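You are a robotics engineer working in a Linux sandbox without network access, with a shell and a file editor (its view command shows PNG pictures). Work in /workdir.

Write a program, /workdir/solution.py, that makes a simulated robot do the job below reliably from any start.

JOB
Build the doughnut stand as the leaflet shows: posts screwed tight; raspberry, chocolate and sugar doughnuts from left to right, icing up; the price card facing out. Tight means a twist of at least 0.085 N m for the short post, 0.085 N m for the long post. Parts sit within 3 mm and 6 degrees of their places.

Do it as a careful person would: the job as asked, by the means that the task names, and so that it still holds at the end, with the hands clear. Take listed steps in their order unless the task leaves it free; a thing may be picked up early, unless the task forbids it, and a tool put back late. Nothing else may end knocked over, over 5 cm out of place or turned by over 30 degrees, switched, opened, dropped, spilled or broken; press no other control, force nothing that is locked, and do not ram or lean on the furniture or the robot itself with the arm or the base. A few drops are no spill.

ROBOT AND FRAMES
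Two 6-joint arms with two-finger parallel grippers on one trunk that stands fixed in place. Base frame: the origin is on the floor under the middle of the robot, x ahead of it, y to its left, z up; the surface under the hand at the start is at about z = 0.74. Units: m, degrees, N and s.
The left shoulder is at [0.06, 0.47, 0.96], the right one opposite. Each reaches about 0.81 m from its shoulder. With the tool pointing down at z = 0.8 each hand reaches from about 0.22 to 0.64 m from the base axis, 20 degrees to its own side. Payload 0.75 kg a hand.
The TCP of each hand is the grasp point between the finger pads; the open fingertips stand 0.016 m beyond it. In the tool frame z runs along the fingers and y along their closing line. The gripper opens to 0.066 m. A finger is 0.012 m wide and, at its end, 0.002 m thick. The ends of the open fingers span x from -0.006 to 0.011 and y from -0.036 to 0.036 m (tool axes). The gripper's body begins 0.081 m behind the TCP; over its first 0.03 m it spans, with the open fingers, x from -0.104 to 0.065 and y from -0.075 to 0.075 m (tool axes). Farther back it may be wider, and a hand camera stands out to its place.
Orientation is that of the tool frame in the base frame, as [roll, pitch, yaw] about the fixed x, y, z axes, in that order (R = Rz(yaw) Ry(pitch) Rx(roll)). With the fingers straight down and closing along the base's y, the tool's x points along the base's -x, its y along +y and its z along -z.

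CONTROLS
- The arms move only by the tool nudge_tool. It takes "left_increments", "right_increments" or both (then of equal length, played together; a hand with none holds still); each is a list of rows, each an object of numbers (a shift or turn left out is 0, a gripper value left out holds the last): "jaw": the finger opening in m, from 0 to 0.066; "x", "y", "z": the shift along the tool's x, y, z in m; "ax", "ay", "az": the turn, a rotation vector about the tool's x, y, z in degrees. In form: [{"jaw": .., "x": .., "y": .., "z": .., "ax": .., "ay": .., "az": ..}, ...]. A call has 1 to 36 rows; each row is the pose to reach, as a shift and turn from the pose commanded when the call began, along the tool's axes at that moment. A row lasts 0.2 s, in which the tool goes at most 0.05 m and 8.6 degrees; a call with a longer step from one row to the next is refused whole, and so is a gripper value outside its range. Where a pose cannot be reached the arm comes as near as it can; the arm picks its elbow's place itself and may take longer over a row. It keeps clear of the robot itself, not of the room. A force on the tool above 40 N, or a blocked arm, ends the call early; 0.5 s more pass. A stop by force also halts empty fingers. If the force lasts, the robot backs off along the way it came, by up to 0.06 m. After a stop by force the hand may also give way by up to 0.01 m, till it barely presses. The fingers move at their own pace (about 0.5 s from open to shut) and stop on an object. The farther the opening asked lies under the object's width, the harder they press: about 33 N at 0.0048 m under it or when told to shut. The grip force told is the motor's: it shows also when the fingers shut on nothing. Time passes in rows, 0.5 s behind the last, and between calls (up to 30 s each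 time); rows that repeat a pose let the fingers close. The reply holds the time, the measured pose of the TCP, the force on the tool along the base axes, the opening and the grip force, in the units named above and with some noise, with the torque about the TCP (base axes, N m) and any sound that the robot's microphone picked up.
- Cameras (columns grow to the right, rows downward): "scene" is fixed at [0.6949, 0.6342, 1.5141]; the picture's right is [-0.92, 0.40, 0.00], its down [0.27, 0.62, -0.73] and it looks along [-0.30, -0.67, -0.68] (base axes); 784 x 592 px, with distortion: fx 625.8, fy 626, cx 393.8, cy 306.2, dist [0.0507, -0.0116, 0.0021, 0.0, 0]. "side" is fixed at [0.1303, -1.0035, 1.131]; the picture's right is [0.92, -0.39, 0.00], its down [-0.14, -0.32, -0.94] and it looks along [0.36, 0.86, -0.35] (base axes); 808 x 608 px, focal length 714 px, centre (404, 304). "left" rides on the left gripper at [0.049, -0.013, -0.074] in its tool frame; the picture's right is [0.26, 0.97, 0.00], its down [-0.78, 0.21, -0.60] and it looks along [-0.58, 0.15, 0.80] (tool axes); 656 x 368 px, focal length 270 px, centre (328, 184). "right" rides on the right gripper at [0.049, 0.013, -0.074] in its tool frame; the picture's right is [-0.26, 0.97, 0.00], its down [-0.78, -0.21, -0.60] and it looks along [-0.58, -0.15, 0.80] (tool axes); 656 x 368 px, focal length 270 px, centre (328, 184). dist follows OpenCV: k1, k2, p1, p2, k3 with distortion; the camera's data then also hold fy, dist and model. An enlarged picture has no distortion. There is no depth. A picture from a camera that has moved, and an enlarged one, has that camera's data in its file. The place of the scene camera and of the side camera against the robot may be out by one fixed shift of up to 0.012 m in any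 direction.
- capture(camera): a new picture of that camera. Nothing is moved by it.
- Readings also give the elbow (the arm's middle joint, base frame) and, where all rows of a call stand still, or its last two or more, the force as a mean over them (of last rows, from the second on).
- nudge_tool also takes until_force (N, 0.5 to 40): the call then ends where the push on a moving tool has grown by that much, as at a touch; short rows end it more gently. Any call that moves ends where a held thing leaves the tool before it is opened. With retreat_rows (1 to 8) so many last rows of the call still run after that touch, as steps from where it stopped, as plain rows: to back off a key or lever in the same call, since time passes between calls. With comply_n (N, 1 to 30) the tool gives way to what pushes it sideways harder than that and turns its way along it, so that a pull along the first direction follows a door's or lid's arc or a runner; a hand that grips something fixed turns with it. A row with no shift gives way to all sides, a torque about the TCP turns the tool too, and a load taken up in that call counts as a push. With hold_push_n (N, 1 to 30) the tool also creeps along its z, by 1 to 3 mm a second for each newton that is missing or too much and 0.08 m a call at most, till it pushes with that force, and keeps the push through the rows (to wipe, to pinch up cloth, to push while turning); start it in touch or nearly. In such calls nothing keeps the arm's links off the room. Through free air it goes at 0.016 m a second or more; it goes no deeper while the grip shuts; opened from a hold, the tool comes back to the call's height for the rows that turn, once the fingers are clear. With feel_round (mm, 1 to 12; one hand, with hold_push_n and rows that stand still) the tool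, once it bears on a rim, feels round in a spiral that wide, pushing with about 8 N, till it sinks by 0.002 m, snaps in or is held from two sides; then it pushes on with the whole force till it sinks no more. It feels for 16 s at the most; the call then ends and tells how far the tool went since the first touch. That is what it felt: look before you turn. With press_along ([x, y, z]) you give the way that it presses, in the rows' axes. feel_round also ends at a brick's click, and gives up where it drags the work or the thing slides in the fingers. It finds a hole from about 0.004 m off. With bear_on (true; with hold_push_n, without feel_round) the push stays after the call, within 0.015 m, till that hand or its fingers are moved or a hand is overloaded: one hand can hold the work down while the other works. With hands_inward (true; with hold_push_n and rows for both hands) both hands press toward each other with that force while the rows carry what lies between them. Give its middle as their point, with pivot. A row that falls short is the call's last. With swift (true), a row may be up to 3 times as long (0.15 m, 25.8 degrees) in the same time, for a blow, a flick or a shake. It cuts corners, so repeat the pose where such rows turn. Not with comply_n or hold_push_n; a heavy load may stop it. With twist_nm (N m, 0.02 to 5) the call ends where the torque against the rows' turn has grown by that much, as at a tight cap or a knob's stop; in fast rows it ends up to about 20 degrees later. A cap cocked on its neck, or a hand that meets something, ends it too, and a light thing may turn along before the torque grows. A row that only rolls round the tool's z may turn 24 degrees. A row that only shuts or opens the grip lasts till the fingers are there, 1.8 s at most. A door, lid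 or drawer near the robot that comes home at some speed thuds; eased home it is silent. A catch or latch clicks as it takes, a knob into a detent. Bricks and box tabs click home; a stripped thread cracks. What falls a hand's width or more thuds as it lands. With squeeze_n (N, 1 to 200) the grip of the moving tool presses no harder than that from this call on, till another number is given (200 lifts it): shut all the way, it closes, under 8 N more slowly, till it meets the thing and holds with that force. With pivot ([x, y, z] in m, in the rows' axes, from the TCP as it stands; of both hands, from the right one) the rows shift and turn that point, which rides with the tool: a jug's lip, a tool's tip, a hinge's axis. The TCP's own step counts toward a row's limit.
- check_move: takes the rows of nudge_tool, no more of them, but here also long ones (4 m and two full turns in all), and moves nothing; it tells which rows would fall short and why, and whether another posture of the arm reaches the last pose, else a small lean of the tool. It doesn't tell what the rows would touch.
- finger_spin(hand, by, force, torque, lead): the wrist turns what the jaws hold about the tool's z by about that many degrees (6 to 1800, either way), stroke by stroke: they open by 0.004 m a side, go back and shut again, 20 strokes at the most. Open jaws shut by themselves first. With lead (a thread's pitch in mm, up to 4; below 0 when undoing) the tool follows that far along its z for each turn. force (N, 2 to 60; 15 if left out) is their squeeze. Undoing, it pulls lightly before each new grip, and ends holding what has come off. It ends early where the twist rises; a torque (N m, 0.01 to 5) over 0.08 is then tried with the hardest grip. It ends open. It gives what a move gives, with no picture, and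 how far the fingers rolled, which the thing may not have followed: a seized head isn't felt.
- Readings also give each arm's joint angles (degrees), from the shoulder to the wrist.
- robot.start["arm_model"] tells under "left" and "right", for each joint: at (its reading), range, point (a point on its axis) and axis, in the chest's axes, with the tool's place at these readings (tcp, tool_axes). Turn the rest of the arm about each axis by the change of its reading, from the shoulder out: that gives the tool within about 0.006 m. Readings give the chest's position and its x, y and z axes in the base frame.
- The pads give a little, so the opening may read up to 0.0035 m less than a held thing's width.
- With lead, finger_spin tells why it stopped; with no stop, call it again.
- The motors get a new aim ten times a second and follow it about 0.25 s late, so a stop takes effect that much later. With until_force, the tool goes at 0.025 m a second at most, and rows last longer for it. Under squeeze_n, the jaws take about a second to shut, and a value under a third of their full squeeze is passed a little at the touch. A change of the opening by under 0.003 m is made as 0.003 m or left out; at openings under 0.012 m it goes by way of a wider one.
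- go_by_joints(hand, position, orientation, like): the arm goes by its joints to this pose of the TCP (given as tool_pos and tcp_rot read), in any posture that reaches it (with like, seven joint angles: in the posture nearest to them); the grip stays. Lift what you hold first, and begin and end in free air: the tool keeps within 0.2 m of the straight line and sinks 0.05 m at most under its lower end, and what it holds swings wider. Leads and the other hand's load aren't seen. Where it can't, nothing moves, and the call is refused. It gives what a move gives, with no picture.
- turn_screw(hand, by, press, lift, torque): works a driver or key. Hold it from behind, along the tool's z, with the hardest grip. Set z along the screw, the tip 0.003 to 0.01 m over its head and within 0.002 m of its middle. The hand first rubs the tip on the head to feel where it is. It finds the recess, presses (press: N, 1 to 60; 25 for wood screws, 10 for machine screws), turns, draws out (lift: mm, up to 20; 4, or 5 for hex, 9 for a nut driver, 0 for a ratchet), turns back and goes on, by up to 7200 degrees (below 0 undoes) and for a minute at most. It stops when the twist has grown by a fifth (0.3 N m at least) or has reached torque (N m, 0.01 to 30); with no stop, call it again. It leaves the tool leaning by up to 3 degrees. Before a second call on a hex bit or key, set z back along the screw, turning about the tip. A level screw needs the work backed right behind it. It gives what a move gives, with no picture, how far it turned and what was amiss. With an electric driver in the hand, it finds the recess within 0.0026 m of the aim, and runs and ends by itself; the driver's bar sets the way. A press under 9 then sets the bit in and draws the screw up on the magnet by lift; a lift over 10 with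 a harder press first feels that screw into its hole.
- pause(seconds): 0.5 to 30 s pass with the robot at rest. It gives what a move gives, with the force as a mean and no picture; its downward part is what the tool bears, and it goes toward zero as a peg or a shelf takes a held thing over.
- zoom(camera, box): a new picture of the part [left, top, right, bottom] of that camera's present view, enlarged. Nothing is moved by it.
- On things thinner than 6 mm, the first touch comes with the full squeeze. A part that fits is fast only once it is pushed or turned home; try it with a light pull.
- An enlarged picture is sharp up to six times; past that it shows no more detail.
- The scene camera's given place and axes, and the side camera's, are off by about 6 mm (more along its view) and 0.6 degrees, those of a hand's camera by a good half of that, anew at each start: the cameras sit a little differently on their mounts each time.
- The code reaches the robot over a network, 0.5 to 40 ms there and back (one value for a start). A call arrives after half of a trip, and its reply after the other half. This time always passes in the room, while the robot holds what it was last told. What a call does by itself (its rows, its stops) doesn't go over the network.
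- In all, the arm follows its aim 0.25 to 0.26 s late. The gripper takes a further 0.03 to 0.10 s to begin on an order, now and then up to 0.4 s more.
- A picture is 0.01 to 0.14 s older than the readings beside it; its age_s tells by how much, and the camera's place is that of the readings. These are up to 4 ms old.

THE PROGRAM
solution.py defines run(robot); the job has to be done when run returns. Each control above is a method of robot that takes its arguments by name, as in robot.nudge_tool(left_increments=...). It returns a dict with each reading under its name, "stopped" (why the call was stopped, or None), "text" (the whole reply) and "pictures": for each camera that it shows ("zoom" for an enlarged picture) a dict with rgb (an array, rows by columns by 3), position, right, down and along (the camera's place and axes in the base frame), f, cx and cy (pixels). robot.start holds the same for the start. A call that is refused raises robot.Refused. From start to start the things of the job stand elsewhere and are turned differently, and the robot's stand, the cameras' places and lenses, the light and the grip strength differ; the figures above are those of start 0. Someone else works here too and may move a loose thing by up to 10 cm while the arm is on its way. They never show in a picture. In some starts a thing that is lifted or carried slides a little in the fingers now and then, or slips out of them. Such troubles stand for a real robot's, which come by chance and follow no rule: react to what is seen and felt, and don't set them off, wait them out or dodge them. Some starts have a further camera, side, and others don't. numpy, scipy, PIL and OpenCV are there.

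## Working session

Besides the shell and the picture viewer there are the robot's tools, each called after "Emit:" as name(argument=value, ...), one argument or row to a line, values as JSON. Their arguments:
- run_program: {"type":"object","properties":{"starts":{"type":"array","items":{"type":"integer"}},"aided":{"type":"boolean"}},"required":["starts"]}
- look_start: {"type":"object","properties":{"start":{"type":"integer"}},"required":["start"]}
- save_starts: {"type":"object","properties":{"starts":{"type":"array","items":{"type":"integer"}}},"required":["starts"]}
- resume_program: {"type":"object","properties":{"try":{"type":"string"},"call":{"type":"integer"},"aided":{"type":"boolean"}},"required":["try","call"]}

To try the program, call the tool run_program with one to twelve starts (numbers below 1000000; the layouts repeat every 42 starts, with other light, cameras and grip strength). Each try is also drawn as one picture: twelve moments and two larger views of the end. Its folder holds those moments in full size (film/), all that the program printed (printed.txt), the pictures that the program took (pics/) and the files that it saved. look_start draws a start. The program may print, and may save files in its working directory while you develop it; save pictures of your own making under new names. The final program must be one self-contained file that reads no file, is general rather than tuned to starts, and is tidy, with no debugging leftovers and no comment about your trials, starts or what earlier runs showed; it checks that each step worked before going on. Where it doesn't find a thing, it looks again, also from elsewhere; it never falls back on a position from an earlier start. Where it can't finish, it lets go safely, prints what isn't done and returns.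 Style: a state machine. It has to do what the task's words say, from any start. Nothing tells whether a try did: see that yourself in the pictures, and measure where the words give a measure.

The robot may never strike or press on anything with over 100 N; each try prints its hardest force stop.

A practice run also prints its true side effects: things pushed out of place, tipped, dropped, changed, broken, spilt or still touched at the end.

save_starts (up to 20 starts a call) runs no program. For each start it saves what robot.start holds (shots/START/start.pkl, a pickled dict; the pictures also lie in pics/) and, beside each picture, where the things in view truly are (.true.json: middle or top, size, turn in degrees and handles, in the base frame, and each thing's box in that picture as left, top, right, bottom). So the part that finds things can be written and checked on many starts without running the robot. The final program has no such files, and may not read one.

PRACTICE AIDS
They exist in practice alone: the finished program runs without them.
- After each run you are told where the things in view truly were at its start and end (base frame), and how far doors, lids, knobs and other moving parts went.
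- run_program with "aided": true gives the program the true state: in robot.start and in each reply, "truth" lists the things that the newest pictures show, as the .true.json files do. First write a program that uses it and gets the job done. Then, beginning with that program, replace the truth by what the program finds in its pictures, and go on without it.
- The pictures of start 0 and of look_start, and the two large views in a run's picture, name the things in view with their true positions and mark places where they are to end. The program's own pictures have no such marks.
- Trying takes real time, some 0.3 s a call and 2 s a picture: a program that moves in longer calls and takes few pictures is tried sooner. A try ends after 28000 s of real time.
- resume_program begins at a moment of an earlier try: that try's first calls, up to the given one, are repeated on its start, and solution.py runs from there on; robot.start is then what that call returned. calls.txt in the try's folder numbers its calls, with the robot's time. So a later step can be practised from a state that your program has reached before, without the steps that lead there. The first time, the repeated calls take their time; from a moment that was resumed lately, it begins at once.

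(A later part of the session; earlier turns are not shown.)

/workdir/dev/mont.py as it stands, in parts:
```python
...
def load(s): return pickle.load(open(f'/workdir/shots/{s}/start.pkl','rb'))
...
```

```bash
cd /workdir; cat dev/hook.py dev/common.py dev/show.py dev/build.py dev/x0.py dev/x3.py dev/x7.py
```

```text
# ================= dev hook
import pickle, time, traceback
np.set_printoptions(precision=2, suppress=True, linewidth=200)
LOG = []


class Logged:
    def __init__(self, robot):
        self._r, self.start, self.Refused, self.t, self.n, self.pics = robot, robot.start, robot.Refused, 0.0, 0, 0
        self.truth = robot.start.get("truth")

    def __getattr__(self, name):
        def call(**kw):
            reply = getattr(self._r, name)(**kw)
            self.n += 1
            self.t = reply.get("t", self.t)
            slim = {k: v for k, v in reply.items() if k not in ("pictures", "truth")}
            if reply.get("truth"):
                self.truth = reply["truth"]
            LOG.append(dict(kind="call", n=self.n, name=name, kw=kw, reply=slim, truth=reply.get("truth")))
            return reply
        return call


_view_init = View.__init__
TAG = [""]


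def _logged_view(self, picture, arm=None):
    tint = arm.table_tint if arm else None
    _view_init(self, picture, arm)
    meta = {k: v for k, v in picture.items() if k != "rgb"}
    self.index = sum(e["kind"] == "view" for e in LOG)
    LOG.append(dict(kind="view", index=self.index, meta=meta, png=cv2.imencode(".png", self.rgb[..., ::-1])[1].tobytes(), tag=TAG[0], tint=tint,
                    hand=arm and arm.hand, q=arm and arm.q.copy(), opening=arm and arm.opening, errors=arm and arm.errors.copy()))


View.__init__ = _logged_view


def note(**kw):
    LOG.append(dict(kind="note", **kw))


def dev_main(body):
    def run(robot):
        r = Logged(robot)
        try:
            body(r)
        except Exception:
            print(traceback.format_exc(limit=-3))
        print("calls", r.n, "t", r.t, "views", sum(e["kind"] == "view" for e in LOG), "cpu", round(time.process_time()))
        pickle.dump(LOG, open("log.pkl", "wb"))
    return run


import glob,pickle,sys,json,os
import numpy as np
np.set_printoptions(precision=2,suppress=True,linewidth=200)
def source(parts=None):
    return ''.join(open(f).read() for f in sorted(glob.glob('/workdir/src/*.py')) if parts is None or int(os.path.basename(f)[:2])<=parts)
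def lib(g,parts=None):
    src=source(parts);open('/tmp/sol_lib.py','w').write(src);exec(compile(src,'/tmp/sol_lib.py','exec'),g)
class Stub:
    class Refused(Exception):pass
    def __init__(s,n):s.start=pickle.load(open(f'/workdir/shots/{n}/start.pkl','rb'))
TRUTH=pickle.load(open('/workdir/dev/truth.pkl','rb'))

import cv2
class Run:
    """A logged try: views rebuilt offline."""
    def __init__(s,path,g,own_errors=True):
        s.path=path if '/' in path else sorted(glob.glob(f'/workdir/runs/{path}*'))[-1]
        s.log=pickle.load(open(s.path+'/log.pkl','rb'));s.n=int(s.path.split('start')[-1]);s.g=g
        s.robot=Stub(s.n%42 if s.n%42<32 else 0)
        s.entries=[e for e in s.log if e['kind']=='view'];s.notes=[e for e in s.log if e['kind']=='note'];s.calls=[e for e in s.log if e['kind']=='call']
        s.arms={h:g['Arm'](s.robot,h) for h in('left','right')}
        for h,a in s.arms.items():
            es=[e for e in s.entries if e['hand']==h]
            if es:a.errors=es[-1]['errors'].copy()
    def rgb(s,i):return cv2.imdecode(np.frombuffer(s.entries[i]['png'],np.uint8),1)[...,::-1].copy()
    def view(s,i,then=False):
        e=s.entries[i];a=s.arms[e['hand']] if e['hand'] else None
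        if a:
            a.q=e['q'];a.opening=e['opening'];a.table_tint=e['tint']
            if then:a.errors=e['errors'].copy()
        v=s.g['View'](dict(e['meta'],rgb=s.rgb(i)),a);v.index=i;return v
    def tagged(s,tag):return [e['index'] for e in s.entries if e['tag']==tag]
def sheet(ims,out,cols=3,w=520,labels=None):
    res=[]
    for k,im in enumerate(ims):
        im=np.asarray(im)
        if im.ndim==2:im=np.dstack([np.clip(im*255 if im.dtype!=np.uint8 else im,0,255).astype(np.uint8)]*3)
        im=cv2.resize(im[...,::-1].copy(),(w,int(im.shape[0]*w/im.shape[1])),interpolation=cv2.INTER_AREA if im.shape[1]>w else cv2.INTER_CUBIC)
        cv2.putText(im,str(labels[k] if labels else k),(4,14),0,0.5,(0,255,255),1);res.append(im)
    rows=[]
    for i in range(0,len(res),cols):
        r=res[i:i+cols];h=max(x.shape[0] for x in r)
        rows.append(np.hstack([np.pad(x,((0,h-x.shape[0]),(0,0),(0,0))) for x in r]+[np.zeros((h,w,3),np.uint8)]*(cols-len(r))))
    cv2.imwrite('/workdir/out/'+out,np.vstack(rows))
# show.py run cols width idx|a-b|tag ...
from common import *
lib(globals())
r=Run(sys.argv[1],globals());idx=[]
for a in sys.argv[4:]:
    if a[0].isdigit():
        p=a.split('-');idx+=list(range(int(p[0]),int(p[-1])+1))
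    else:idx+=r.tagged(a)
idx=[i for i in idx if i<len(r.entries)]
sheet([r.rgb(i) for i in idx],'a.png',int(sys.argv[2]),int(sys.argv[3]),[f"{i} {r.entries[i]['tag']}" for i in idx])
import sys;sys.path.insert(0,'/workdir/dev')
from common import source
s=source()
if len(sys.argv)>1:
    s+=open('/workdir/dev/hook.py').read()+''.join(open(f'/workdir/dev/{a}.py').read() for a in sys.argv[1:])
else: s=s.rstrip()+'\n'
compile(s,'solution.py','exec');open('/workdir/solution.py','w').write(s);print(len(s.splitlines()),'lines')
def park(arm, obs):
    travel(arm, arm.joints_for(pose(arm.shoulder * (1, 1, 0) + (0.20, -0.10 * arm.side, 1.05), tool_rotation(-20 * arm.side))), obs)


def viewpoint(arm, target, distance, tilts=(0, -10, 10, 20, 30, 40)):
    for tilt in tilts:
        q = arm.joints_for(tool_seeing(arm, target, distance, tool_rotation(heading(target - arm.shoulder), tilt)))
        if q is not None:
            return q


def prepare(robot, hands=("left", "right"), survey=True):
    arms = {h: Arm(robot, h) for h in ("left", "right")}
    L, R = arms["left"], arms["right"]
    obs = [prism((0.5, 0), 0.86, (2, 2)), prism((0.61 + 0.5, 0), 1.05, (0.5, 1), slope=0.3)]
    park(R, obs)
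    stand, B = Stand(arms), None
    for h in hands:
        a = arms[h]
        TAG[0] = "survey"
        views = []
        spots = [(0.36, 0.52), (0.58, 0.52), (0.58, 0.22), (0.36, 0.22), (0.58, -0.03), (0.36, -0.03)] if h == "left" else [(0.36, -0.52), (0.58, -0.52), (0.58, -0.25), (0.36, -0.25)]
        for x, y in (spots if survey else spots[-2:] if h == "left" else []):
            q = viewpoint(a, np.array([x, y, TABLE]), 0.38)
            travel(a, q, obs)
            views.append(a.look())
        if B is None:
            B, sc = max((spot_slab(v) for v in views[-3:]), key=lambda f: f[1])
            print("slab", B[:3, 3], heading(B[:3, 0]), sc)
        TAG[0] = "cal"
        views = []
        for q in calibration_poses(a, B, obs, 8, 0):
            travel(a, q, obs)
            views.append(a.look())
        print(h, "misfit", stand.calibrate_on(views, B, h == 'left'), a.errors[:9], a.errors[9:12] * 1e3, a.errors[12:], stand.pose[:2, 3] * 1e3, heading(stand.pose[:3, 0]))
        B = stand.pose
        note(what="stand", pose=stand.pose, veins=stand.veins, errors={k: v.errors for k, v in arms.items()})
        if len(hands) > 1:
            park(a, obs)
    return L, R, stand


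RING_SHAPE = lathe([(RING_RADIUS - 0.0095 + 0.0095 * np.cos(a), 0.0105 + 0.0105 * np.sin(a)) for a in np.radians(np.arange(-90, 91, 15))])
def rate_ring(v):
    g = np.maximum(v.table, v.tray); return 1 - g, g
def zoom_on(a, v, pts, pad=1.3):
    return a.close_up(pts)


def pick_ring(a, centre, z, tilt, obs, sq=3):
    D = pose((*centre[:2], z)); rot = tool_rotation(heading(D[:3, 3] - a.shoulder), tilt); off = 0.0105 * UP - rot @ np.array([0.0015, 0, 0.009])
    a.grip(WIDE_OPEN)
    travel(a, a.joints_for(pose(D[:3, 3] + off - 0.06 * rot[:, 2], rot)), obs)
    D2, s = fit_shape([a.look()], RING_SHAPE, D, (0.02, 0.02, 0.001, 1, 1, .01), rate_ring, (0.012, 0.004, 0.002))
    print("ring", mm(inverse(D) @ D2), s); D = D2
    G = pose(D[:3, 3] + off, rot)
    a.line(shifted(G, -0.03 * rot[:, 2])); a.line(shifted(G, -0.008 * rot[:, 2]), 0.03); a.line(G, 0.01); print(a.settle(G, level=0.001), mm(inverse(G) @ a.tool))
    a.grip(0.0, sq, rows=3); state(a, "grip"); a.grip(0.0, sq, rows=6); state(a, "grip"); held = inverse(a.tool) @ D
    a.line(shifted(a.tool, 0.06 * UP)); state(a, "lifted")
    h2, s = fit_shape([a.look()], RING_SHAPE, held, (0.004, 0.004, 0.003, 4, 4, .01), rate_ring, (0.004, 0.002, 0.0015), frame=lambda v: a.mount())
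    print("held", mm(inverse(held) @ h2), s); a.load = apply(h2, RING_SHAPE[::8])
    return h2


def do_card(robot, L, stand, centre, yaw, obs, test=False):
    TAG[0] = "card"
    C = pose((*centre, 0.752), rot_z(yaw)); S = block((-0.03, -0.0015, 0), (0.03, 0.0015, 0.046)); views = []
    for az, tilt in ((yaw + 90, 20), (yaw + 40, 10), (yaw, 0)):
        q = L.joints_for(tool_seeing(L, C[:3, 3] + 0.03 * UP, 0.17, tool_rotation(az, tilt)))
        if q is not None:
            travel(L, q, obs); views.append(L.look()); zoom_on(L, views[-1], apply(C, S), 2)
    C2, s = fit_shape(views, S, C, (0.01, 0.01, 0.002, 4, 1, 5), rate_card, (0.008, 0.004, 0.002, 0.001), keep=lambda p: p[:, 2] > 0.012); print("card", mm(inverse(C) @ C2), s); C = C2
    rot = tool_rotation(heading(C[:3, 0])); G = pose(apply(C, (0, 0, 0.046)), rot) @ pose((-0.0015, 0, 0))
    L.grip(0.025); L.line(shifted(G, 0.03 * UP)); L.line(G, 0.02); L.settle(G); L.grip(0.0, 200, rows=6); state(L, "card"); held = inverse(L.tool) @ C
    L.line(shifted(L.tool, 0.02 * UP), 0.02); L.line(shifted(L.tool, 0.04 * UP)); v = L.look(); zoom_on(L, v, apply(L.tool @ held, S))
    h2, s = fit_shape([v], S, held, (0.003, 0.001, 0.002, 1, 4, 1), rate_card, (0.003, 0.002, 0.001), frame=lambda v: L.mount()); print("held", mm(held), mm(inverse(held) @ h2), s)
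    held[1, 3] = 0
    rot = tool_rotation(heading(stand.pose[:3, 0])); P = stand.place(SLOT)
    goal = lambda P, h: pose(P + h * UP - rot @ held[:3, 3], rot)
    travel(L, L.joints_for(goal(P, 0.035)), obs); v = L.look(); B = track(L, stand, v); P = apply(B, SLOT); rot = tool_rotation(heading(B[:3, 0])); zoom_on(L, v, apply(L.tool @ held, S))
    L.line(goal(P, 0.02), 0.02); L.line(goal(P, 0.012), 0.01); L.settle(goal(P, 0.012), level=0.0005)
    if test: probe(robot, L, goal(P, 0.010), ((0, 0), (0, 1), (0, -1.5), (0, 2), (1, 0), (-1.5, 0), (2.2, 0), (-3, 0)), (1.5, 2))
    for h in (0.008, 0.005, 0.002, -0.001, -0.004):
        L.line(goal(P, h), 0.01, learn=False); print(h, mm(inverse(goal(P, h)) @ L.tool)[:3], L.reply["left_force"])
    L.line(L.tool, learn=False); L.grip(0.02); L.line(shifted(L.tool, 0.05 * UP)); L.look()


def do_ring(robot, L, R, stand, c, z, tilt, spot, k, n, obs, length=0.085):
    park(L, obs)
    TAG[0] = "ring"
    held = pick_ring(R, c, z, tilt, obs)
    rot = tool_rotation(heading(spot - R.shoulder), tilt); G = pose(spot - rot @ held[:3, 3], rot)
    travel(R, R.joints_for(shifted(G, 0.04 * UP)), obs); R.look(); R.line(shifted(G, 0.008 * UP), 0.03); R.line(shifted(G, 0.001 * UP), 0.01); print(mm(inverse(G) @ R.tool)); state(R, "down")
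    R.grip(WIDE_OPEN, 3, rows=3); state(R, "open"); R.load = None; R.line(shifted(R.tool, -0.06 * rot[:, 2])); R.look(); park(R, obs)
    held = pick_ring(L, spot, TABLE, 0, obs)
    P = stand.place(STUDS[k]); rot = row_rotation(L, stand, P)
    goal = lambda P, h: pose(P + h * UP - rot @ held[:3, 3], rot)
    travel(L, L.joints_for(goal(P, length + 0.03)), obs); v = L.look(); P = apply(track(L, stand, v), STUDS[k])
    L.line(goal(P, length + 0.013), 0.02); L.settle(goal(P, length + 0.013)); L.look()
    for h in np.linspace(length, 0.010 + 0.021 * n, 5):
        L.line(goal(P, h), 0.025, learn=False); print(h, mm(inverse(goal(P, h)) @ L.tool)[:3], L.reply["left_force"], L.opening)
    L.look(); L.grip(WIDE_OPEN, 3); L.load = None; L.line(goal(P, length + 0.035)); L.look()


def wood_shape(L):
    return lathe([(POST_RADIUS, 0.007), (POST_RADIUS, L - 0.007)] + [(POST_RADIUS * np.cos(a), L - 0.007 + 0.007 * np.sin(a)) for a in np.radians([20, 40, 60, 80])], 32)
def rate_wood(v):
    w = v.warm * (1 - v.brass) * ramp(v.light, 0.25, 0.4); return w, np.ones_like(w)
def lower(a, E, depth):
    a.line(shifted(E, 0.008 * UP), 0.03); a.line(shifted(E, 0.002 * UP), 0.01); a.settle(shifted(E, 0.002 * UP), level=0.0005); out = []
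    for h in np.arange(0.0005, depth, 0.0015):
        a.line(shifted(E, -h * UP), 0.01, learn=False); out.append((a.tool[:3, 3] - E[:3, 3]) * 1e3)
        if a.tool[2, 3] - E[2, 3] + h > 0.0035: break
    print("lower", " ".join("(%.1f %.1f|%.1f)" % tuple(o) for o in out))


def do_post2(robot, L, stand, centre, length, k, obs, tilt, torque):
    TAG[0] = "post"
    S = wood_shape(length)
    D = pose((*centre[:2], 0.748)); rot = tool_rotation(heading(D[:3, 3] - L.shoulder), tilt); top = D[:3, 3] + (length - 0.008) * UP
    L.grip(WIDE_OPEN)
    travel(L, L.joints_for(pose(top + 0.05 * UP + 0.05 * rot[:, 1] - 0.02 * rot[:, 2], rot)), obs); v1 = L.look()
    travel(L, L.joints_for(pose(top - 0.045 * rot[:, 2], rot)), obs); v2 = L.look(); zoom_on(L, v2, apply(D, S), 2)
    D2, s = fit_shape([v1, v2], S, D, (0.01, 0.01, 0.003, 3, 3, .01), rate_wood, (0.006, 0.003, 0.0015), keep=lambda p: p[:, 2] > 0.03)
    print("post", mm(inverse(D) @ D2), s); D = D2
    G = pose(apply(D, (0, 0, length - 0.012)), rot) @ pose((-0.0015, 0, -0.008))
    L.grip(0.04)
    L.line(shifted(G, -0.01 * rot[:, 2]), 0.03); L.line(G, 0.01); print(L.settle(G), mm(inverse(G) @ L.tool))
    L.grip(0.0, 200, rows=6); state(L, "grip"); held = inverse(L.tool) @ D
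    L.line(shifted(L.tool, 0.035 * UP), 0.03); L.line(shifted(L.tool, 0.03 * UP) @ pose((0, 0, -0.02))); L.load = apply(held, S[::8])
    P = stand.place(STUDS[k]); rot = tool_rotation(heading(P - L.shoulder), tilt)
    goal = lambda P, h: pose(P + h * UP - rot @ held[:3, 3], rot)
    travel(L, L.joints_for(goal(P, 0.04)), obs)
    v = L.look(); P = apply(track(L, stand, v), STUDS[k]); z = zoom_on(L, v, apply(L.tool @ held, S))
    for w in (v, z):
        h2, s = fit_shape([w], S, held, (0.004, 0.004, 0.002, 4, 4, .01), rate_wood, (0.004, 0.0015, 0.001), frame=lambda v: L.mount())
        print("held", held[:3, 3] * 1e3, h2[:3, 3] * 1e3, rot @ h2[:3, 2], s)
    held = h2; note(what="held", held=held)
    lower(L, goal(P, STUD_HEIGHT), 0.0085); L.look(); spy(robot, P + 0.04 * UP)
    L.line(L.tool, learn=False); L.load = None
    L.grip(0.04); L.look(); L.line(L.tool @ pose((0, 0, -0.04)))
    T = pose(P + (0.012 + length - 0.008) * UP, tool_rotation(heading(P - L.shoulder)))
    L.line(shifted(T, 0.04 * UP)); v1 = L.look()
    L.line(shifted(T, 0.04 * UP) @ pose(rotation=rot_z(70))); v2 = L.look()
    D = pose(P + 0.012 * UP)
    D2, s = fit_shape([v1, v2], S, D, (0.002, 0.002, 0.003, 8, 8, .01), rate_wood, (0.01, 0.005, 0.003, 0.0015)); print("loose", mm(inverse(D) @ D2), s)
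    L.line(shifted(T, 0.03 * UP)); L.line(T, 0.02); L.settle(T); L.grip(0.0, 15, rows=6); state(L, "regrip")
    for i in range(6):
        r = robot.finger_spin(hand="left", by=720, lead=1.0, torque=torque, force=20); L.take_reading(r); L.command = None
        print({k: v for k, v in r.items() if not k.startswith(("left", "right", "chest", "text", "pict", "truth"))}, mm(inverse(T) @ L.tool))
        v = L.look(); D2, s = fit_shape([v], S, D, (0.002, 0.002, 0.003, 2, 2, .01), rate_wood, (0.005, 0.003, 0.0015)); print("  foot", mm(inverse(pose(P)) @ D2), s)
        if r["stopped"]: break
    r = robot.finger_spin(hand="left", by=90, lead=1.0, torque=torque, force=20); L.take_reading(r); L.command = None
    print({k: v for k, v in r.items() if not k.startswith(("left", "right", "chest", "text", "pict", "truth"))}, mm(inverse(T) @ L.tool))
    L.grip(WIDE_OPEN); L.line(shifted(L.tool, 0.04 * UP)); L.look(); spy(robot, P + 0.04 * UP)


def drag(L, stand, k, shift, obs):
    P = stand.place(STUDS[k]); rot = tool_rotation(heading(P - L.shoulder)); G = pose(P + 0.019 * UP, rot)
    L.grip(0.03); travel(L, L.joints_for(shifted(G, 0.04 * UP)), obs); L.line(G, 0.02); L.settle(G); L.grip(0.0, 200, rows=6); state(L, "stud")
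    end = shifted(G, np.r_[shift, 0]); L.line(end, 0.04, learn=False); print("drag", (L.tool[:3, 3] - end[:3, 3]) * 1e3, mm(inverse(end) @ L.tool)[3:], L.reply["left_force"])
    L.line(L.tool, learn=False); L.grip(0.03); L.line(shifted(L.tool, 0.08 * UP)); L.look()


def body(robot):
    L, R, stand = prepare(robot, survey=False)
    obs = [prism((0.665, 0.334), 0.86, (0.085, 0.03), yaw=-124), prism((0.398, 0.327), 0.80, radius=0.04), prism(stand.pose[:3, 3], 0.786, SLAB[:2] / 2, yaw=heading(stand.pose[:3, 0]))]
    def attempt(f, *a, **k):
        try: f(*a, **k)
        except Setback as e: print("SETBACK", e); L.load = R.load = None
    attempt(do_disc, robot, L, stand, (0.496, 0.269), 1, obs)
    attempt(do_post2, robot, L, stand, (0.665, 0.334), 0.085, 1, obs, 20, 0.3)
    obs.append(prism(stand.place(STUDS[1]), 0.865, radius=0.008))
    spot = np.array([0.27, -0.02, TABLE])
    for n, c in enumerate(((0.407, -0.163), (0.421, -0.247))):
        attempt(do_ring, robot, L, R, stand, c, TRAY, 20, spot, 1, n, obs)
    attempt(do_card, robot, L, stand, (0.398, 0.327), -99, obs, test=True)
    attempt(drag, L, stand, 2, (0.0, 0.13), obs)


run = dev_main(body)
```

```bash
cd /workdir; sed -n 1,62p dev/x2.py; cat > /tmp/a.py <<'E'
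import pickle,glob,numpy as np
for r in ('009','016'):
    log=pickle.load(open(glob.glob(f'/workdir/runs/{r}*')[0]+'/log.pkl','rb'))
    cs=[e for e in log if e['kind']=='call']
    for i,c in enumerate(cs):
        if c['name']=='finger_spin':
            p=cs[i-1] if 'left_tool_pos' in cs[i-1]['reply'] else cs[i-2]
            if 'left_tool_pos' in p['reply']: print('  before',p['n'],p['name'],p['reply']['left_tool_pos'],p['reply']['left_tcp_rot'],p['reply']['left_opening'],p['reply']['left_force'])
            print(r,c['n'],c['kw'],c['reply']['t'],c['reply']['left_tool_pos'],c['reply']['left_tcp_rot'],c['reply']['left_force'],{k:v for k,v in c['reply'].items() if not k.startswith(('left','right','chest','text'))})
E
python3 /tmp/a.py
```

```text
DISC_SHAPE = lathe([(DISC_RADIUS, DISC_HEIGHT - 0.0008), (DISC_RADIUS - 0.0008, DISC_HEIGHT)])
def post_shape(L):
    return lathe([(POST_RADIUS, 0), (POST_RADIUS, L - 0.007)] + [(POST_RADIUS * np.cos(a), L - 0.007 + 0.007 * np.sin(a)) for a in np.radians([20, 40, 60, 80])], 32)
def rate_disc(v): return 1 - np.maximum(np.maximum(v.table, v.tray), ramp(v.light, .8, 1.1)), 1 - v.dark
def rate_card(v): return v.dark, 1 - v.dark
def rate_post(v): return v.warm, np.ones_like(v.warm)
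def mm(T): return to_twist(T) * [1e3, 1e3, 1e3, 1, 1, 1]
def truth(robot, name): return [t for t in robot.start["truth"] if name in t["name"]]
def state(a, tag): print(tag, "tool", a.tool[:3, 3] * 1e3, "open %.4f" % a.opening, "F", a.reply[a.hand + "_force"], a.reply[a.hand + "_grip_force"], a.reply["stopped"], a.reply.get("sound", ""))
def spy(robot, P, w=0.08, cam="scene"):
    pic = robot.start["pictures"][cam]; X = np.array([pic["right"], pic["down"], pic["along"]]) @ (P - np.array(pic["position"]))
    u = X[:2] / X[2] * pic["f"] + [pic["cx"], pic["cy"]]; w = w / X[2] * pic["f"]
    try: View(robot.zoom(camera=cam, box=[u[0] - w * 1.33, u[1] - w, u[0] + w * 1.33, u[1] + w])["pictures"]["zoom"])
    except robot.Refused as e: print(e)
def track(a, stand, v):
    P, k = fit_veins(v, stand.pose, stand.veins, (0.01, 0.01, 0.003, 0.01, 0.01, 3), (16, 4))
    print("track", k, mm(inverse(stand.pose) @ P))
    return P
def row_rotation(a, stand, P):
    yaw = heading(stand.pose[:3, 0]); b = heading(P - a.shoulder)
    return tool_rotation(min((yaw, yaw + 180), key=lambda y: abs(wrap(y - b))))


def probe(robot, L, E, offs=((0.8, 0), (0, 1.2), (-1.6, 0), (0, -2), (2.5, 0), (0, 3)), feel=(2.5, 1.5), depth=7):
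    for off in offs:
        G = E @ pose((off[0] * 1e-3, off[1] * 1e-3, 0)); L.line(shifted(G, 0.008 * UP), 0.02); L.line(shifted(G, 0.002 * UP), 0.01); L.settle(shifted(G, 0.002 * UP), level=0.0005); out = []
        for h in np.linspace(0, depth * 1e-3, 5):
            L.line(shifted(G, -h * UP), 0.01, learn=False); out.append(mm(inverse(E) @ L.tool)[:3])
        print("probe", off, " ".join("(%.1f %.1f|%.1f)" % tuple(o) for o in out), L.reply["left_force"])
        L.line(shifted(L.tool, (E[2, 3] - L.tool[2, 3] + 0.005) * UP), 0.02, learn=False)
    G = E @ pose((feel[0] * 1e-3, feel[1] * 1e-3, 0)); L.settle(shifted(G, 0.002 * UP)); t = robot.t
    L.nudge([np.zeros(6)] * 5, hold_push_n=4, feel_round=4); L.command = None
    print("feel", mm(inverse(E) @ L.tool)[:3], robot.t - t, {k: v for k, v in L.reply.items() if not k.startswith(("left", "right", "chest", "text", "pict", "truth"))}); L.look()
    L.line(shifted(L.tool, (E[2, 3] - L.tool[2, 3] + 0.005) * UP), 0.02, learn=False); L.settle(shifted(E, 0.002 * UP), level=0.0005)


def do_disc(robot, L, stand, centre, k, obs, test=False):
    TAG[0] = "disc"
    D = pose((*centre[:2], TABLE)); rot = tool_rotation(heading(D[:3, 3] - L.shoulder))
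    L.grip(WIDE_OPEN)
    travel(L, L.joints_for(pose(D[:3, 3] + 0.075 * UP, rot)), obs)
    D2, s = fit_shape([L.look()], DISC_SHAPE, D, (0.02, 0.02, 0.0003, .1, .1, .01), rate_disc, (0.012, 0.004, 0.0015))
    print("disc", mm(inverse(D) @ D2), s); D = D2
    G = pose(D[:3, 3] + 0.018 * UP, rot)
    L.line(shifted(G, 0.03 * UP)); L.line(shifted(G, 0.008 * UP), 0.03); L.line(G, 0.01); print(L.settle(G), mm(inverse(G) @ L.tool))
    L.grip(0.0, 20, rows=6); state(L, "grip"); held = inverse(L.tool) @ D
    L.line(shifted(L.tool, 0.07 * UP))
    h2, s = fit_shape([L.look()], DISC_SHAPE, held, (0.004, 0.004, 0.003, 4, 4, .01), rate_disc, (0.004, 0.0015, 0.001), frame=lambda v: L.mount())
    print("held", held[:3, 3] * 1e3, h2[:3, 3] * 1e3, h2[:3, 2], s); held = h2
    P = stand.place(STUDS[k]); rot = row_rotation(L, stand, P)
    goal = lambda P, h: pose(P + h * UP - rot @ held[:3, 3], rot)
    travel(L, L.joints_for(goal(P, 0.05)), obs)
    v = L.look(); P = apply(track(L, stand, v), STUDS[k])
    h2, s = fit_shape([v], DISC_SHAPE, held, (0.004, 0.004, 0.003, 4, 4, .01), rate_disc, (0.004, 0.0015, 0.001), frame=lambda v: L.mount())
    print("held", h2[:3, 3] * 1e3, h2[:3, 2], s); held = h2
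    L.line(goal(P, 0.032)); L.line(goal(P, 0.023), 0.015); print(L.settle(goal(P, 0.023), level=0.0005), mm(inverse(goal(P, 0.023)) @ L.tool))
    if test: probe(robot, L, goal(P, STUD_HEIGHT))
    for h in (0.018, 0.013, 0.008, 0.003, 0.0005):
        L.line(goal(P, h), 0.01, learn=False); print(h, mm(inverse(goal(P, h)) @ L.tool)[:3], L.reply["left_force"])
    v = L.look(); track(L, stand, v)
    L.grip(WIDE_OPEN); L.line(shifted(L.tool, 0.06 * UP)); v = L.look(); B = track(L, stand, v)
    D = pose(apply(B, STUDS[k]))
009 80 {'hand': 'left', 'by': 720, 'lead': 1.0, 'torque': 0.13, 'force': 20} 173.5 [0.4555, 0.1121, 0.859] [179.2, 0.8, -11.7] [2.9, -1.7, 0.4] {'stopped': None, 't': 173.5, 'fingers rolled': 533.0, 'strokes': 9}
  before 80 finger_spin [0.4555, 0.1121, 0.859] [179.2, 0.8, -11.7] 0.0219 [2.9, -1.7, 0.4]
009 82 {'hand': 'left', 'by': 720, 'lead': 1.0, 'torque': 0.13, 'force': 20} 238.6 [0.4538, 0.1139, 0.8572] [179.4, 1.1, -9.1] [-3.3, 1.7, -0.9] {'stopped': None, 't': 238.6, 'fingers rolled': 480.0, 'strokes': 8}
  before 82 finger_spin [0.4538, 0.1139, 0.8572] [179.4, 1.1, -9.1] 0.0218 [-3.3, 1.7, -0.9]
009 84 {'hand': 'left', 'by': 720, 'lead': 1.0, 'torque': 0.13, 'force': 20} 326.9 [0.4534, 0.1138, 0.8629] [-178.6, -0.6, 115.9] [0.8, -0.1, -0.3] {'stopped': 'the twist at the wrist rose to the torque asked for', 't': 326.9, 'fingers rolled': 471.0, 'strokes': 10}
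  before 107 nudge_tool [0.4014, 0.1414, 0.8548] [176.3, -1.1, 132.9] 0.0129 [0.5, -0.6, 0.0]
016 108 {'hand': 'left', 'by': 720, 'lead': 1.0, 'torque': 0.3, 'force': 20} 246.8 [0.3983, 0.1456, 0.8457] [-176.0, -1.5, -23.9] [2.9, -2.9, -0.9] {'stopped': None, 't': 246.8, 'fingers rolled': 510.0, 'strokes': 4}
  before 108 finger_spin [0.3983, 0.1456, 0.8457] [-176.0, -1.5, -23.9] 0.066 [2.9, -2.9, -0.9]
016 110 {'hand': 'left', 'by': 720, 'lead': 1.0, 'torque': 0.3, 'force': 20} 310.1 [0.4057, 0.137, 0.8253] [-175.9, -2.2, -19.0] [-1.7, 1.9, 1.1] {'stopped': 'the grip shut on nothing', 't': 310.1, 'fingers rolled': 37.0, 'strokes': 1}
  before 110 finger_spin [0.4057, 0.137, 0.8253] [-175.9, -2.2, -19.0] 0.0 [-1.7, 1.9, 1.1]
016 112 {'hand': 'left', 'by': 90, 'lead': 1.0, 'torque': 0.3, 'force': 20} 312.2 [0.4058, 0.1369, 0.8252] [-175.9, -2.2, -19.0] [-3.0, 1.6, 1.0] {'stopped': 'the jaws are shut, and hold nothing', 't': 312.2, 'fingers rolled': 0.0, 'strokes': 0}
```

```bash
cd /workdir; cat > /tmp/a.py <<'E'
import pickle,glob,numpy as np
for r in ('009','016'):
    log=pickle.load(open(glob.glob(f'/workdir/runs/{r}*')[0]+'/log.pkl','rb'))
    cs=[e for e in log if e['kind']=='call']
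    i=[k for k,c in enumerate(cs) if c['name']=='finger_spin'][0]
    for c in cs[i-5:i+1]:
        kw=dict(c['kw']); inc=kw.pop('left_increments',None)
        print(r,c['n'],c['name'],kw if c['name']!='zoom' else '',inc and (len(inc),{k:round(v,4) for k,v in inc[-1].items()}),[c['reply'].get(k) for k in('t','left_tool_pos','left_opening','left_grip_force','left_joint angles')])
    print(cs[i]['reply']['text'][:420])
E
python3 /tmp/a.py; ls runs/016*/ runs/016*/film; grep -n "loose\|foot\|lower\|regrip" runs/016*/printed.txt
```

```text
009 75 nudge_tool {} (2, {'x': 0.0015, 'y': 0.0, 'z': 0.0031, 'ax': -0.0204, 'ay': -0.3173, 'az': 0.373, 'jaw': 0.0}) [111.8, [0.4557, 0.1141, 0.8605], 0.0128, 20.7, [41.5, 41.7, 0.0, 64.6, 1.4, 73.6, 87.7]]
009 76 nudge_tool {} (1, {'x': 0.0013, 'y': -0.003, 'z': -0.0134, 'ax': 1.7666, 'ay': 0.2574, 'az': -0.0624, 'jaw': 0.0}) [112.6, [0.4547, 0.1135, 0.8597], 0.0128, 20.9, [41.5, 41.6, 0.0, 64.9, 1.5, 73.3, 87.7]]
009 77 nudge_tool {} (2, {'x': -0.0031, 'y': 0.0036, 'z': 0.0192, 'ax': -1.7469, 'ay': 0.043, 'az': -0.351, 'jaw': 0.0}) [113.5, [0.455, 0.1134, 0.8595], 0.0128, 21.1, [41.5, 41.6, 0.0, 65.0, 1.5, 73.2, 87.7]]
009 78 capture {'camera': 'left'} None [None, None, None, None, None]
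009 79 zoom  None [None, None, None, None, None]
009 80 finger_spin {'hand': 'left', 'by': 720, 'lead': 1.0, 'torque': 0.13, 'force': 20} None [173.5, [0.4555, 0.1121, 0.859], 0.0219, 0.1, [41.7, 42.3, 0.0, 63.7, 1.1, 74.2, -150.3]]
t: 173.5
left_tool_pos: [0.4555, 0.1121, 0.859]
left_tcp_rot: [179.2, 0.8, -11.7]
left_force: [2.9, -1.7, 0.4]
left_mean force: [1.79, -1.44, 0.15]
left_torque: [0.0, 0.03, 0.01]
left_opening: 0.0219
left_grip_force: 0.1
left_joint angles: [41.7, 42.3, 0.0, 63.7, 1.1, 74.2, -150.3]
left_elbow: [0.2441, 0.3061, 1.1422]
right_tool_pos: [0.257, -0.5694, 1.0487]
right_tcp_rot: [180.0, -0.4, 160.2]
right_force: [0.0, 0.2,
016 103 capture {'camera': 'left'} None [None, None, None, None, None]
016 104 nudge_tool {} (14, {'x': -0.0002, 'y': -0.0051, 'z': 0.0203, 'ax': 0.9455, 'ay': 1.2077, 'az': -70.1545, 'jaw': 0.04}) [181.9, [0.4024, 0.1404, 0.8843], 0.0396, 0.1, [45.5, 29.3, 0.0, 82.1, -4.0, 69.6, -0.1]]
016 105 nudge_tool {} (8, {'x': 0.0001, 'y': -0.0008, 'z': 0.0298, 'ax': 0.1256, 'ay': 0.0637, 'az': 0.3644, 'jaw': 0.04}) [184.2, [0.4025, 0.1406, 0.8566], 0.0396, 0.1, [45.5, 31.4, 0.0, 84.1, -4.2, 65.4, 0.1]]
016 106 nudge_tool {} (1, {'x': -0.0009, 'y': 0.0, 'z': -0.0058, 'ax': 0.0807, 'ay': -0.7204, 'az': -0.0898, 'jaw': 0.04}) [184.9, [0.4017, 0.1409, 0.8552], 0.0396, 0.1, [45.5, 31.4, 0.0, 84.4, -4.1, 65.3, 0.1]]
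016 107 nudge_tool {'squeeze_n': 15} (6, {'x': -0.0022, 'y': 0.0006, 'z': -0.0023, 'ax': -0.1366, 'ay': -0.3953, 'az': -0.1598, 'jaw': 0.0}) [186.6, [0.4014, 0.1414, 0.8548], 0.0129, 13.1, [45.5, 31.4, 0.0, 84.4, -4.1, 65.3, 0.1]]
016 108 finger_spin {'hand': 'left', 'by': 720, 'lead': 1.0, 'torque': 0.3, 'force': 20} None [246.8, [0.3983, 0.1456, 0.8457], 0.066, 0.1, [45.6, 30.8, 0.0, 87.5, -4.9, 61.9, -155.9]]
t: 246.8
left_tool_pos: [0.3983, 0.1456, 0.8457]
left_tcp_rot: [-176.0, -1.5, -23.9]
left_force: [2.9, -2.9, -0.9]
left_mean force: [2.36, -3.08, -0.17]
left_torque: [-0.05, -0.05, 0.06]
left_opening: 0.066
left_grip_force: 0.1
left_joint angles: [45.6, 30.8, 0.0, 87.5, -4.9, 61.9, -155.9]
left_elbow: [0.2032, 0.324, 1.1871]
right_tool_pos: [0.2583, -0.5612, 1.0502]
right_tcp_rot: [176.4, 0.0, 162.8]
right_force: [0.
runs/016_start4/:
calls.txt
film
film.png
log.pkl
pics
printed.txt
solution.py

runs/016_start4/film:
00_0s.png
01_25s.png
02_44s.png
03_82s.png
04_101s.png
05_132s.png
06_157s.png
07_247s.png
08_346s.png
09_427s.png
10_503s.png
11_605s.png
25:lower (0.8 0.2|0.3) (1.4 -0.3|-0.4) (1.1 0.0|-2.2) (0.9 0.2|-4.5) (1.1 1.0|-5.9) (1.0 0.8|-7.2)
26:loose [-0.11 -0.6  -1.79 -0.03 -0.06  0.  ] 0.9875
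27:regrip tool [401.9  138.27 856.79] open 0.0129 F [0.5, -0.6, 0.0] 13.1 None 
29:  foot [ 0.07  1.19 10.74  0.13  0.96  0.  ] 1.0
31:  foot [ 1.37 -0.26 10.76  0.68  0.08  0.  ] 0.175
```

```bash
cd /workdir/dev; python3 show.py 016 4 400 26-37
```

```text
(no output)
```

View /workdir/out/a.png

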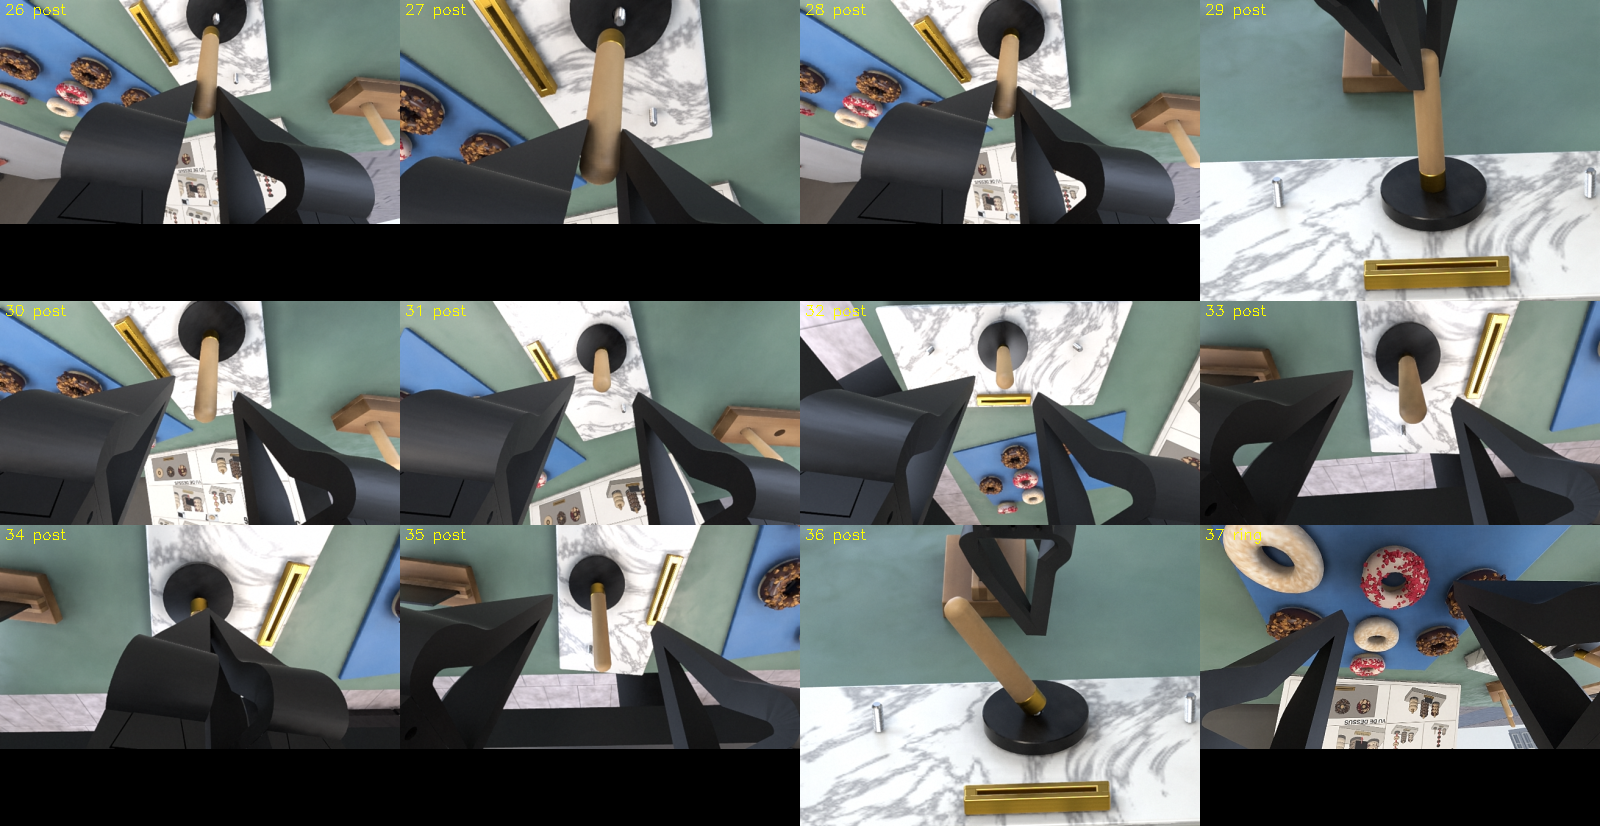

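```bash
cd /workdir; cat > solution.py <<'E'
import numpy as np
def run(robot):
    r=robot.pause(seconds=0.5)
    def show(tag):
        c=robot.capture(camera='left')
        ts=[t for t in (c.get('truth') or []) if 'post' in t['name']]
        t=min(ts,key=lambda t:np.hypot(*(np.array(t.get('middle',t.get('centre',[0,0,0])))[:2]-r['left_tool_pos'][:2]))) if ts else None
        print(tag,r['t'],r['left_tool_pos'],'q5',r['left_joint angles'][6],'op',r['left_opening'],r['left_grip_force'],'T',r['left_torque'],'F',r['left_force'],r['stopped'],r.get('sound',''),{k:v for k,v in t.items() if k not in('box','name')} if t else None)
    def roll(by,jaw,step=20,**kw):
        n=int(np.ceil(abs(by)/step))
        return robot.nudge_tool(left_increments=[dict(az=by*(i+1)/n,jaw=jaw) for i in range(n)],**kw)
    show('start')
    for k in range(7):
        r=roll(r['left_joint angles'][6]+150,0.0,twist_nm=0.1,squeeze_n=200);show('turned')
        if r['stopped']:break
        r=robot.nudge_tool(left_increments=[dict(jaw=0.026)]*2)
        r=roll(r['left_joint angles'][6]-150,0.026);
        r=robot.nudge_tool(left_increments=[dict(jaw=0.0)]*3);show('regrip')
    r=robot.nudge_tool(left_increments=[dict(jaw=0.03)]*2);show('end')
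E
```

```text
(no output)
```

Emit:
resume_program(
  try="016_start4",
  call=107,
  aided=true,
)

```text
start 4: the program ran to its end; ended at 254 s after 46 calls; force stops 0; side effects: none; picture: runs/017_start4/film.png
truly, at the start (base frame, m): marble stand base middle [0.398, 0.118, 0.762], turned -8.0 degrees; price card middle [0.398, 0.327, 0.775], turned -99.0 degrees; slate disc middle [0.337, 0.52, 0.744], turned 61.0 degrees; mini raspberry doughnut middle [0.407, -0.163, 0.756], turned 100.0 degrees; mini raspberry doughnut middle [0.574, -0.134, 0.756], turned 167.0 degrees; mini raspberry doughnut middle [0.346, -0.304, 0.756], turned -8.0 degrees; slate disc middle [0.496, 0.269, 0.744], turned 90.0 degrees; mini chocolate doughnut middle [0.323, -0.178, 0.756], turned -59.0 degrees; mini chocolate doughnut middle [0.476, -0.065, 0.756], turned 8.0 degrees; mini chocolate doughnut middle [0.505, -0.233, 0.756], turned 75.0 degrees; mini chocolate doughnut middle [0.392, -0.08, 0.756], turned 142.0 degrees; slate disc middle [0.445, 0.595, 0.744], turned 3.0 degrees; mini sugar doughnut middle [0.421, -0.247, 0.756], turned -151.0 degrees; mini sugar doughnut middle [0.52, -0.43, 0.75], turned -168.0 degrees; mini sugar doughnut middle [0.491, -0.149, 0.756], turned -17.0 degrees; short post middle [0.665, 0.334, 0.79], turned -124.0 degrees
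truly, at the end (base frame, m): marble stand base middle [0.398, 0.118, 0.762], turned -8.0 degrees; price card middle [0.398, 0.327, 0.775], turned -99.0 degrees; slate disc middle [0.337, 0.52, 0.744], turned 61.0 degrees; mini raspberry doughnut middle [0.407, -0.163, 0.756], turned 100.0 degrees; mini raspberry doughnut middle [0.574, -0.134, 0.756], turned 167.0 degrees; mini raspberry doughnut middle [0.346, -0.304, 0.756], turned -8.0 degrees; slate disc middle [0.4, 0.14, 0.772], turned 106.0 degrees; mini chocolate doughnut middle [0.323, -0.178, 0.756], turned -59.0 degrees; mini chocolate doughnut middle [0.476, -0.065, 0.756], turned 8.0 degrees; mini chocolate doughnut middle [0.505, -0.233, 0.756], turned 75.0 degrees; mini chocolate doughnut middle [0.392, -0.08, 0.756], turned 142.0 degrees; slate disc middle [0.445, 0.595, 0.744], turned 3.0 degrees; mini sugar doughnut middle [0.421, -0.247, 0.756], turned -151.0 degrees; mini sugar doughnut middle [0.52, -0.43, 0.75], turned -168.0 degrees; mini sugar doughnut middle [0.491, -0.149, 0.756], turned -17.0 degrees; short post middle [0.4, 0.14, 0.82], turned 59.0 degrees
[0.777, 0.862]}
turned 208.9 [0.4031, 0.1413, 0.8568] q5 -149.4 op 0.0127 22.6 T [-0.03, -0.02, 0.03] F [-0.8, 0.2, -0.7] None  {'centre': [0.401, 0.14, 0.82], 'size': [0.014, 0.014, 0.085], 'yaw': 175.0, 'tilt': 1, 'foot_top_z': [0.777, 0.863]}
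regrip 214.8 [0.403, 0.1412, 0.857] q5 149.5 op 0.0127 22.1 T [0.01, 0.03, -0.02] F [1.2, -1.5, -0.9] None  {'centre': [0.4, 0.14, 0.82], 'size': [0.014, 0.014, 0.085], 'yaw': 174.0, 'tilt': 0, 'foot_top_z': [0.777, 0.862]}
turned 218.3 [0.4033, 0.1418, 0.857] q5 -149.1 op 0.0127 22.0 T [0.02, -0.01, 0.01] F [1.6, -1.2, -0.1] None  {'centre': [0.4, 0.141, 0.82], 'size': [0.014, 0.014, 0.085], 'yaw': -123.0, 'tilt': 1, 'foot_top_z': [0.777, 0.862]}
regrip 224.3 [0.4028, 0.1414, 0.8571] q5 149.5 op 0.0125 22.1 T [-0.03, -0.11, -0.08] F [0.1, 0.9, -0.5] None  {'centre': [0.4, 0.14, 0.82], 'size': [0.014, 0.014, 0.085], 'yaw': -124.0, 'tilt': 0, 'foot_top_z': [0.777, 0.862]}
turned 227.8 [0.4033, 0.1417, 0.8575] q5 -148.9 op 0.0127 22.1 T [-0.05, -0.04, 0.02] F [-0.2, 1.1, -0.7] None  {'centre': [0.401, 0.141, 0.82], 'size': [0.014, 0.014, 0.085], 'yaw': -65.0, 'tilt': 1, 'foot_top_z': [0.777, 0.862]}
regrip 233.6 [0.4026, 0.141, 0.8576] q5 149.7 op 0.0127 22.0 T [-0.11, -0.05, -0.01] F [-0.3, 0.5, 0.0] None  {'centre': [0.4, 0.141, 0.82], 'size': [0.014, 0.014, 0.085], 'yaw': -65.0, 'tilt': 0, 'foot_top_z': [0.777, 0.862]}
turned 237.6 [0.403, 0.1407, 0.8576] q5 -149.2 op 0.0127 22.2 T [0.0, 0.0, 0.0] F [0.3, -1.4, 0.1] None  {'centre': [0.4, 0.14, 0.82], 'size': [0.014, 0.014, 0.085], 'yaw': -4.0, 'tilt': 1, 'foot_top_z': [0.777, 0.862]}
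regrip 243.8 [0.4028, 0.141, 0.8574] q5 149.2 op 0.0127 21.9 T [-0.02, 0.01, -0.04] F [-0.9, 2.1, 0.0] None  {'centre': [0.4, 0.14, 0.82], 'size': [0.014, 0.014, 0.085], 'yaw': -4.0, 'tilt': 0, 'foot_top_z': [0.777, 0.862]}
turned 247.3 [0.4027, 0.1411, 0.8574] q5 -148.8 op 0.0127 21.9 T [0.04, 0.06, 0.01] F [0.4, 1.0, 0.1] None  {'centre': [0.4, 0.14, 0.82], 'size': [0.014, 0.014, 0.085], 'yaw': 59.0, 'tilt': 0, 'foot_top_z': [0.777, 0.862]}
regrip 253.3 [0.4021, 0.1403, 0.8577] q5 149.2 op 0.0127 21.8 T [0.02, -0.02, -0.03] F [0.8, -0.3, -0.7] None  {'centre': [0.399, 0.14, 0.82], 'size': [0.014, 0.014, 0.085], 'yaw': 59.0, 'tilt': 1, 'foot_top_z': [0.777, 0.862]}
end 254.4 [0.4026, 0.1407, 0.8577] q5 149.8 op 0.0296 0.1 T [0.02, -0.02, 0.01] F [1.6, -0.1, -0.1] None  {'centre': [0.4, 0.14, 0.82], 'size': [0.014, 0.014, 0.085], 'yaw': 59.0, 'tilt': 0, 'foot_top_z': [0.777, 0.862]}
```

```bash
cd /workdir; ls runs | tr '\n' ' '; sed -n '/^def body/,$p' runs/009*/solution.py | head -30; sed -n '/^def do_post/,/^def body/p' runs/009*/solution.py | sed -n 14,40p; grep -v "^ring\|^disc" runs/009*/printed.txt | cut -c1-200| tail -22; sed -n 20,26p runs/016*/printed.txt
```

```text
003_start0 004_start0 005_start0 005_start5 006_start5 007_start5 008_start21 009_start21 010_start21 011_start21 012_start21 013_start21 014_start4 015_start4 016_start4 017_start4 def body(robot):
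    L, R, stand = prepare(robot, ("left",), survey=False)
    obs = [prism((0.49, 0.337), 0.86, (0.085, 0.03), yaw=-73), prism((0.334, 0.344), 0.80, radius=0.04), prism((0.61 + 0.5, 0), 1.05, (0.5, 1), slope=0.3), prism(stand.pose[:3, 3], 0.786, SLAB[:2] / 2, yaw=heading(stand.pose[:3, 0]))]
    do_disc(robot, L, stand, (0.362, 0.461), 2, obs)
    do_post(robot, L, stand, (0.49, 0.337), 0.085, 2, obs)


run = dev_main(body)
    L.line(shifted(L.tool, 0.035 * UP), 0.03); L.line(shifted(L.tool, 0.04 * UP))
    spy(robot, L.tool[:3, 3])
    P = stand.place(STUDS[k]); rot = row_rotation(L, stand, P)
    goal = lambda P, h: pose(P + h * UP - rot @ held[:3, 3], rot)
    travel(L, L.joints_for(goal(P, 0.05)), obs + [prism(centre, 0.95, radius=0.1)][:0])
    v = L.look(); P = apply(track(L, stand, v), STUDS[k])
    h2, s = fit_shape([v], S, held, (0.004, 0.004, 0.002, 4, 4, .01), rate_post, (0.004, 0.0015, 0.001), frame=lambda v: L.mount())
    print("held", held[:3, 3] * 1e3, h2[:3, 3] * 1e3, h2[:3, 2], s); held = h2
    L.line(goal(P, 0.032)); L.line(goal(P, 0.023), 0.015); print(L.settle(goal(P, 0.023), level=0.0005), mm(inverse(goal(P, 0.023)) @ L.tool))
    L.look()
    for h in (0.020, 0.017, 0.014, 0.011):
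        L.line(goal(P, h), 0.01, learn=False); print(h, mm(inverse(goal(P, h)) @ L.tool)[:3], L.reply["left_force"])
    L.look(); spy(robot, P + 0.04 * UP)
    for i in range(4):
        r = robot.finger_spin(hand="left", by=720, lead=1.0, torque=0.13, force=20); L.take_reading(r); L.command = None
        print(r["text"][-420:] if i == 0 else "", {k: v for k, v in r.items() if not k.startswith(("left", "right", "chest", "text", "pict", "truth"))}); state(L, "spun"); print(mm(inverse(goal(P, 0.009)) @ L.tool))
        L.look()
        if r["stopped"]: break
    spy(robot, P + 0.04 * UP)
    L.grip(WIDE_OPEN); L.line(shifted(L.tool, 0.06 * UP)); L.look()


def body(robot):
0.011 [ 0.36  0.45 -3.18] [0.0, 0.7, 8.9]
ght_tcp_rot: [180.0, -0.4, 160.2]
right_force: [0.0, 0.2, 0.1]
right_mean force: [-0.16, 0.16, 0.01]
right_torque: [-0.02, -0.02, 0.0]
right_opening: 0.066
right_grip_force: 0.0
right_joint angles: [-26.7, -25.9, 0.0, 117.4, -0.1, 89.0, -7.0]
right_elbow: [-0.0091, -0.4351, 1.256]
chest position: [0.0001, -0.0001, 0.9602]
chest axes: [[1.0, 0.0, 0.0], [0.0, 1.0, 0.0], [0.0, 0.0, 1.0]]
fingers rolled: 533.0
strokes: 9 {'stopped': None, 't': 173.5, 'fingers rolled': 533.0, 'strokes': 9}
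spun tool [457.5  114.78 858.2 ] open 0.0219 F [2.9, -1.7, 0.4] 0.1 None 
[   0.77   -0.8    -4.73    0.04   -0.76 -121.75]
 {'stopped': None, 't': 238.6, 'fingers rolled': 480.0, 'strokes': 8}
spun tool [455.76 116.5  856.36] open 0.0218 F [-3.3, 1.7, -0.9] 0.0 None 
[   0.67    1.64   -2.9    -0.11   -1.14 -124.3 ]
 {'stopped': 'the twist at the wrist rose to the torque asked for', 't': 326.9, 'fingers rolled': 471.0, 'strokes': 10}
spun tool [455.43 116.46 862.09] open 0.0417 F [0.8, -0.1, -0.3] 0.0 the twist at the wrist rose to the torque asked for 
[  0.92   1.86  -8.63  -1.29   1.09 110.64]
calls 90 t 330.9 views 27 cpu 10
True [ 0.1   0.23 -0.22  0.17 -0.09 -0.14]
grip tool [664.97 332.78 831.79] open 0.0127 F [-4.6, 1.0, -0.4] 22.3 None 
track 61 [-0.09 -0.25  0.11  0.   -0.   -0.02]
held [25.9  -0.04 77.04] [24.39  1.   77.35] [-0.05  0.02  1.  ] 0.975609756097561
held [25.9  -0.04 77.04] [24.41  0.93 77.07] [-0.05  0.02  1.  ] 0.9651162790697675
lower (0.8 0.2|0.3) (1.4 -0.3|-0.4) (1.1 0.0|-2.2) (0.9 0.2|-4.5) (1.1 1.0|-5.9) (1.0 0.8|-7.2)
loose [-0.11 -0.6  -1.79 -0.03 -0.06  0.  ] 0.9875
```

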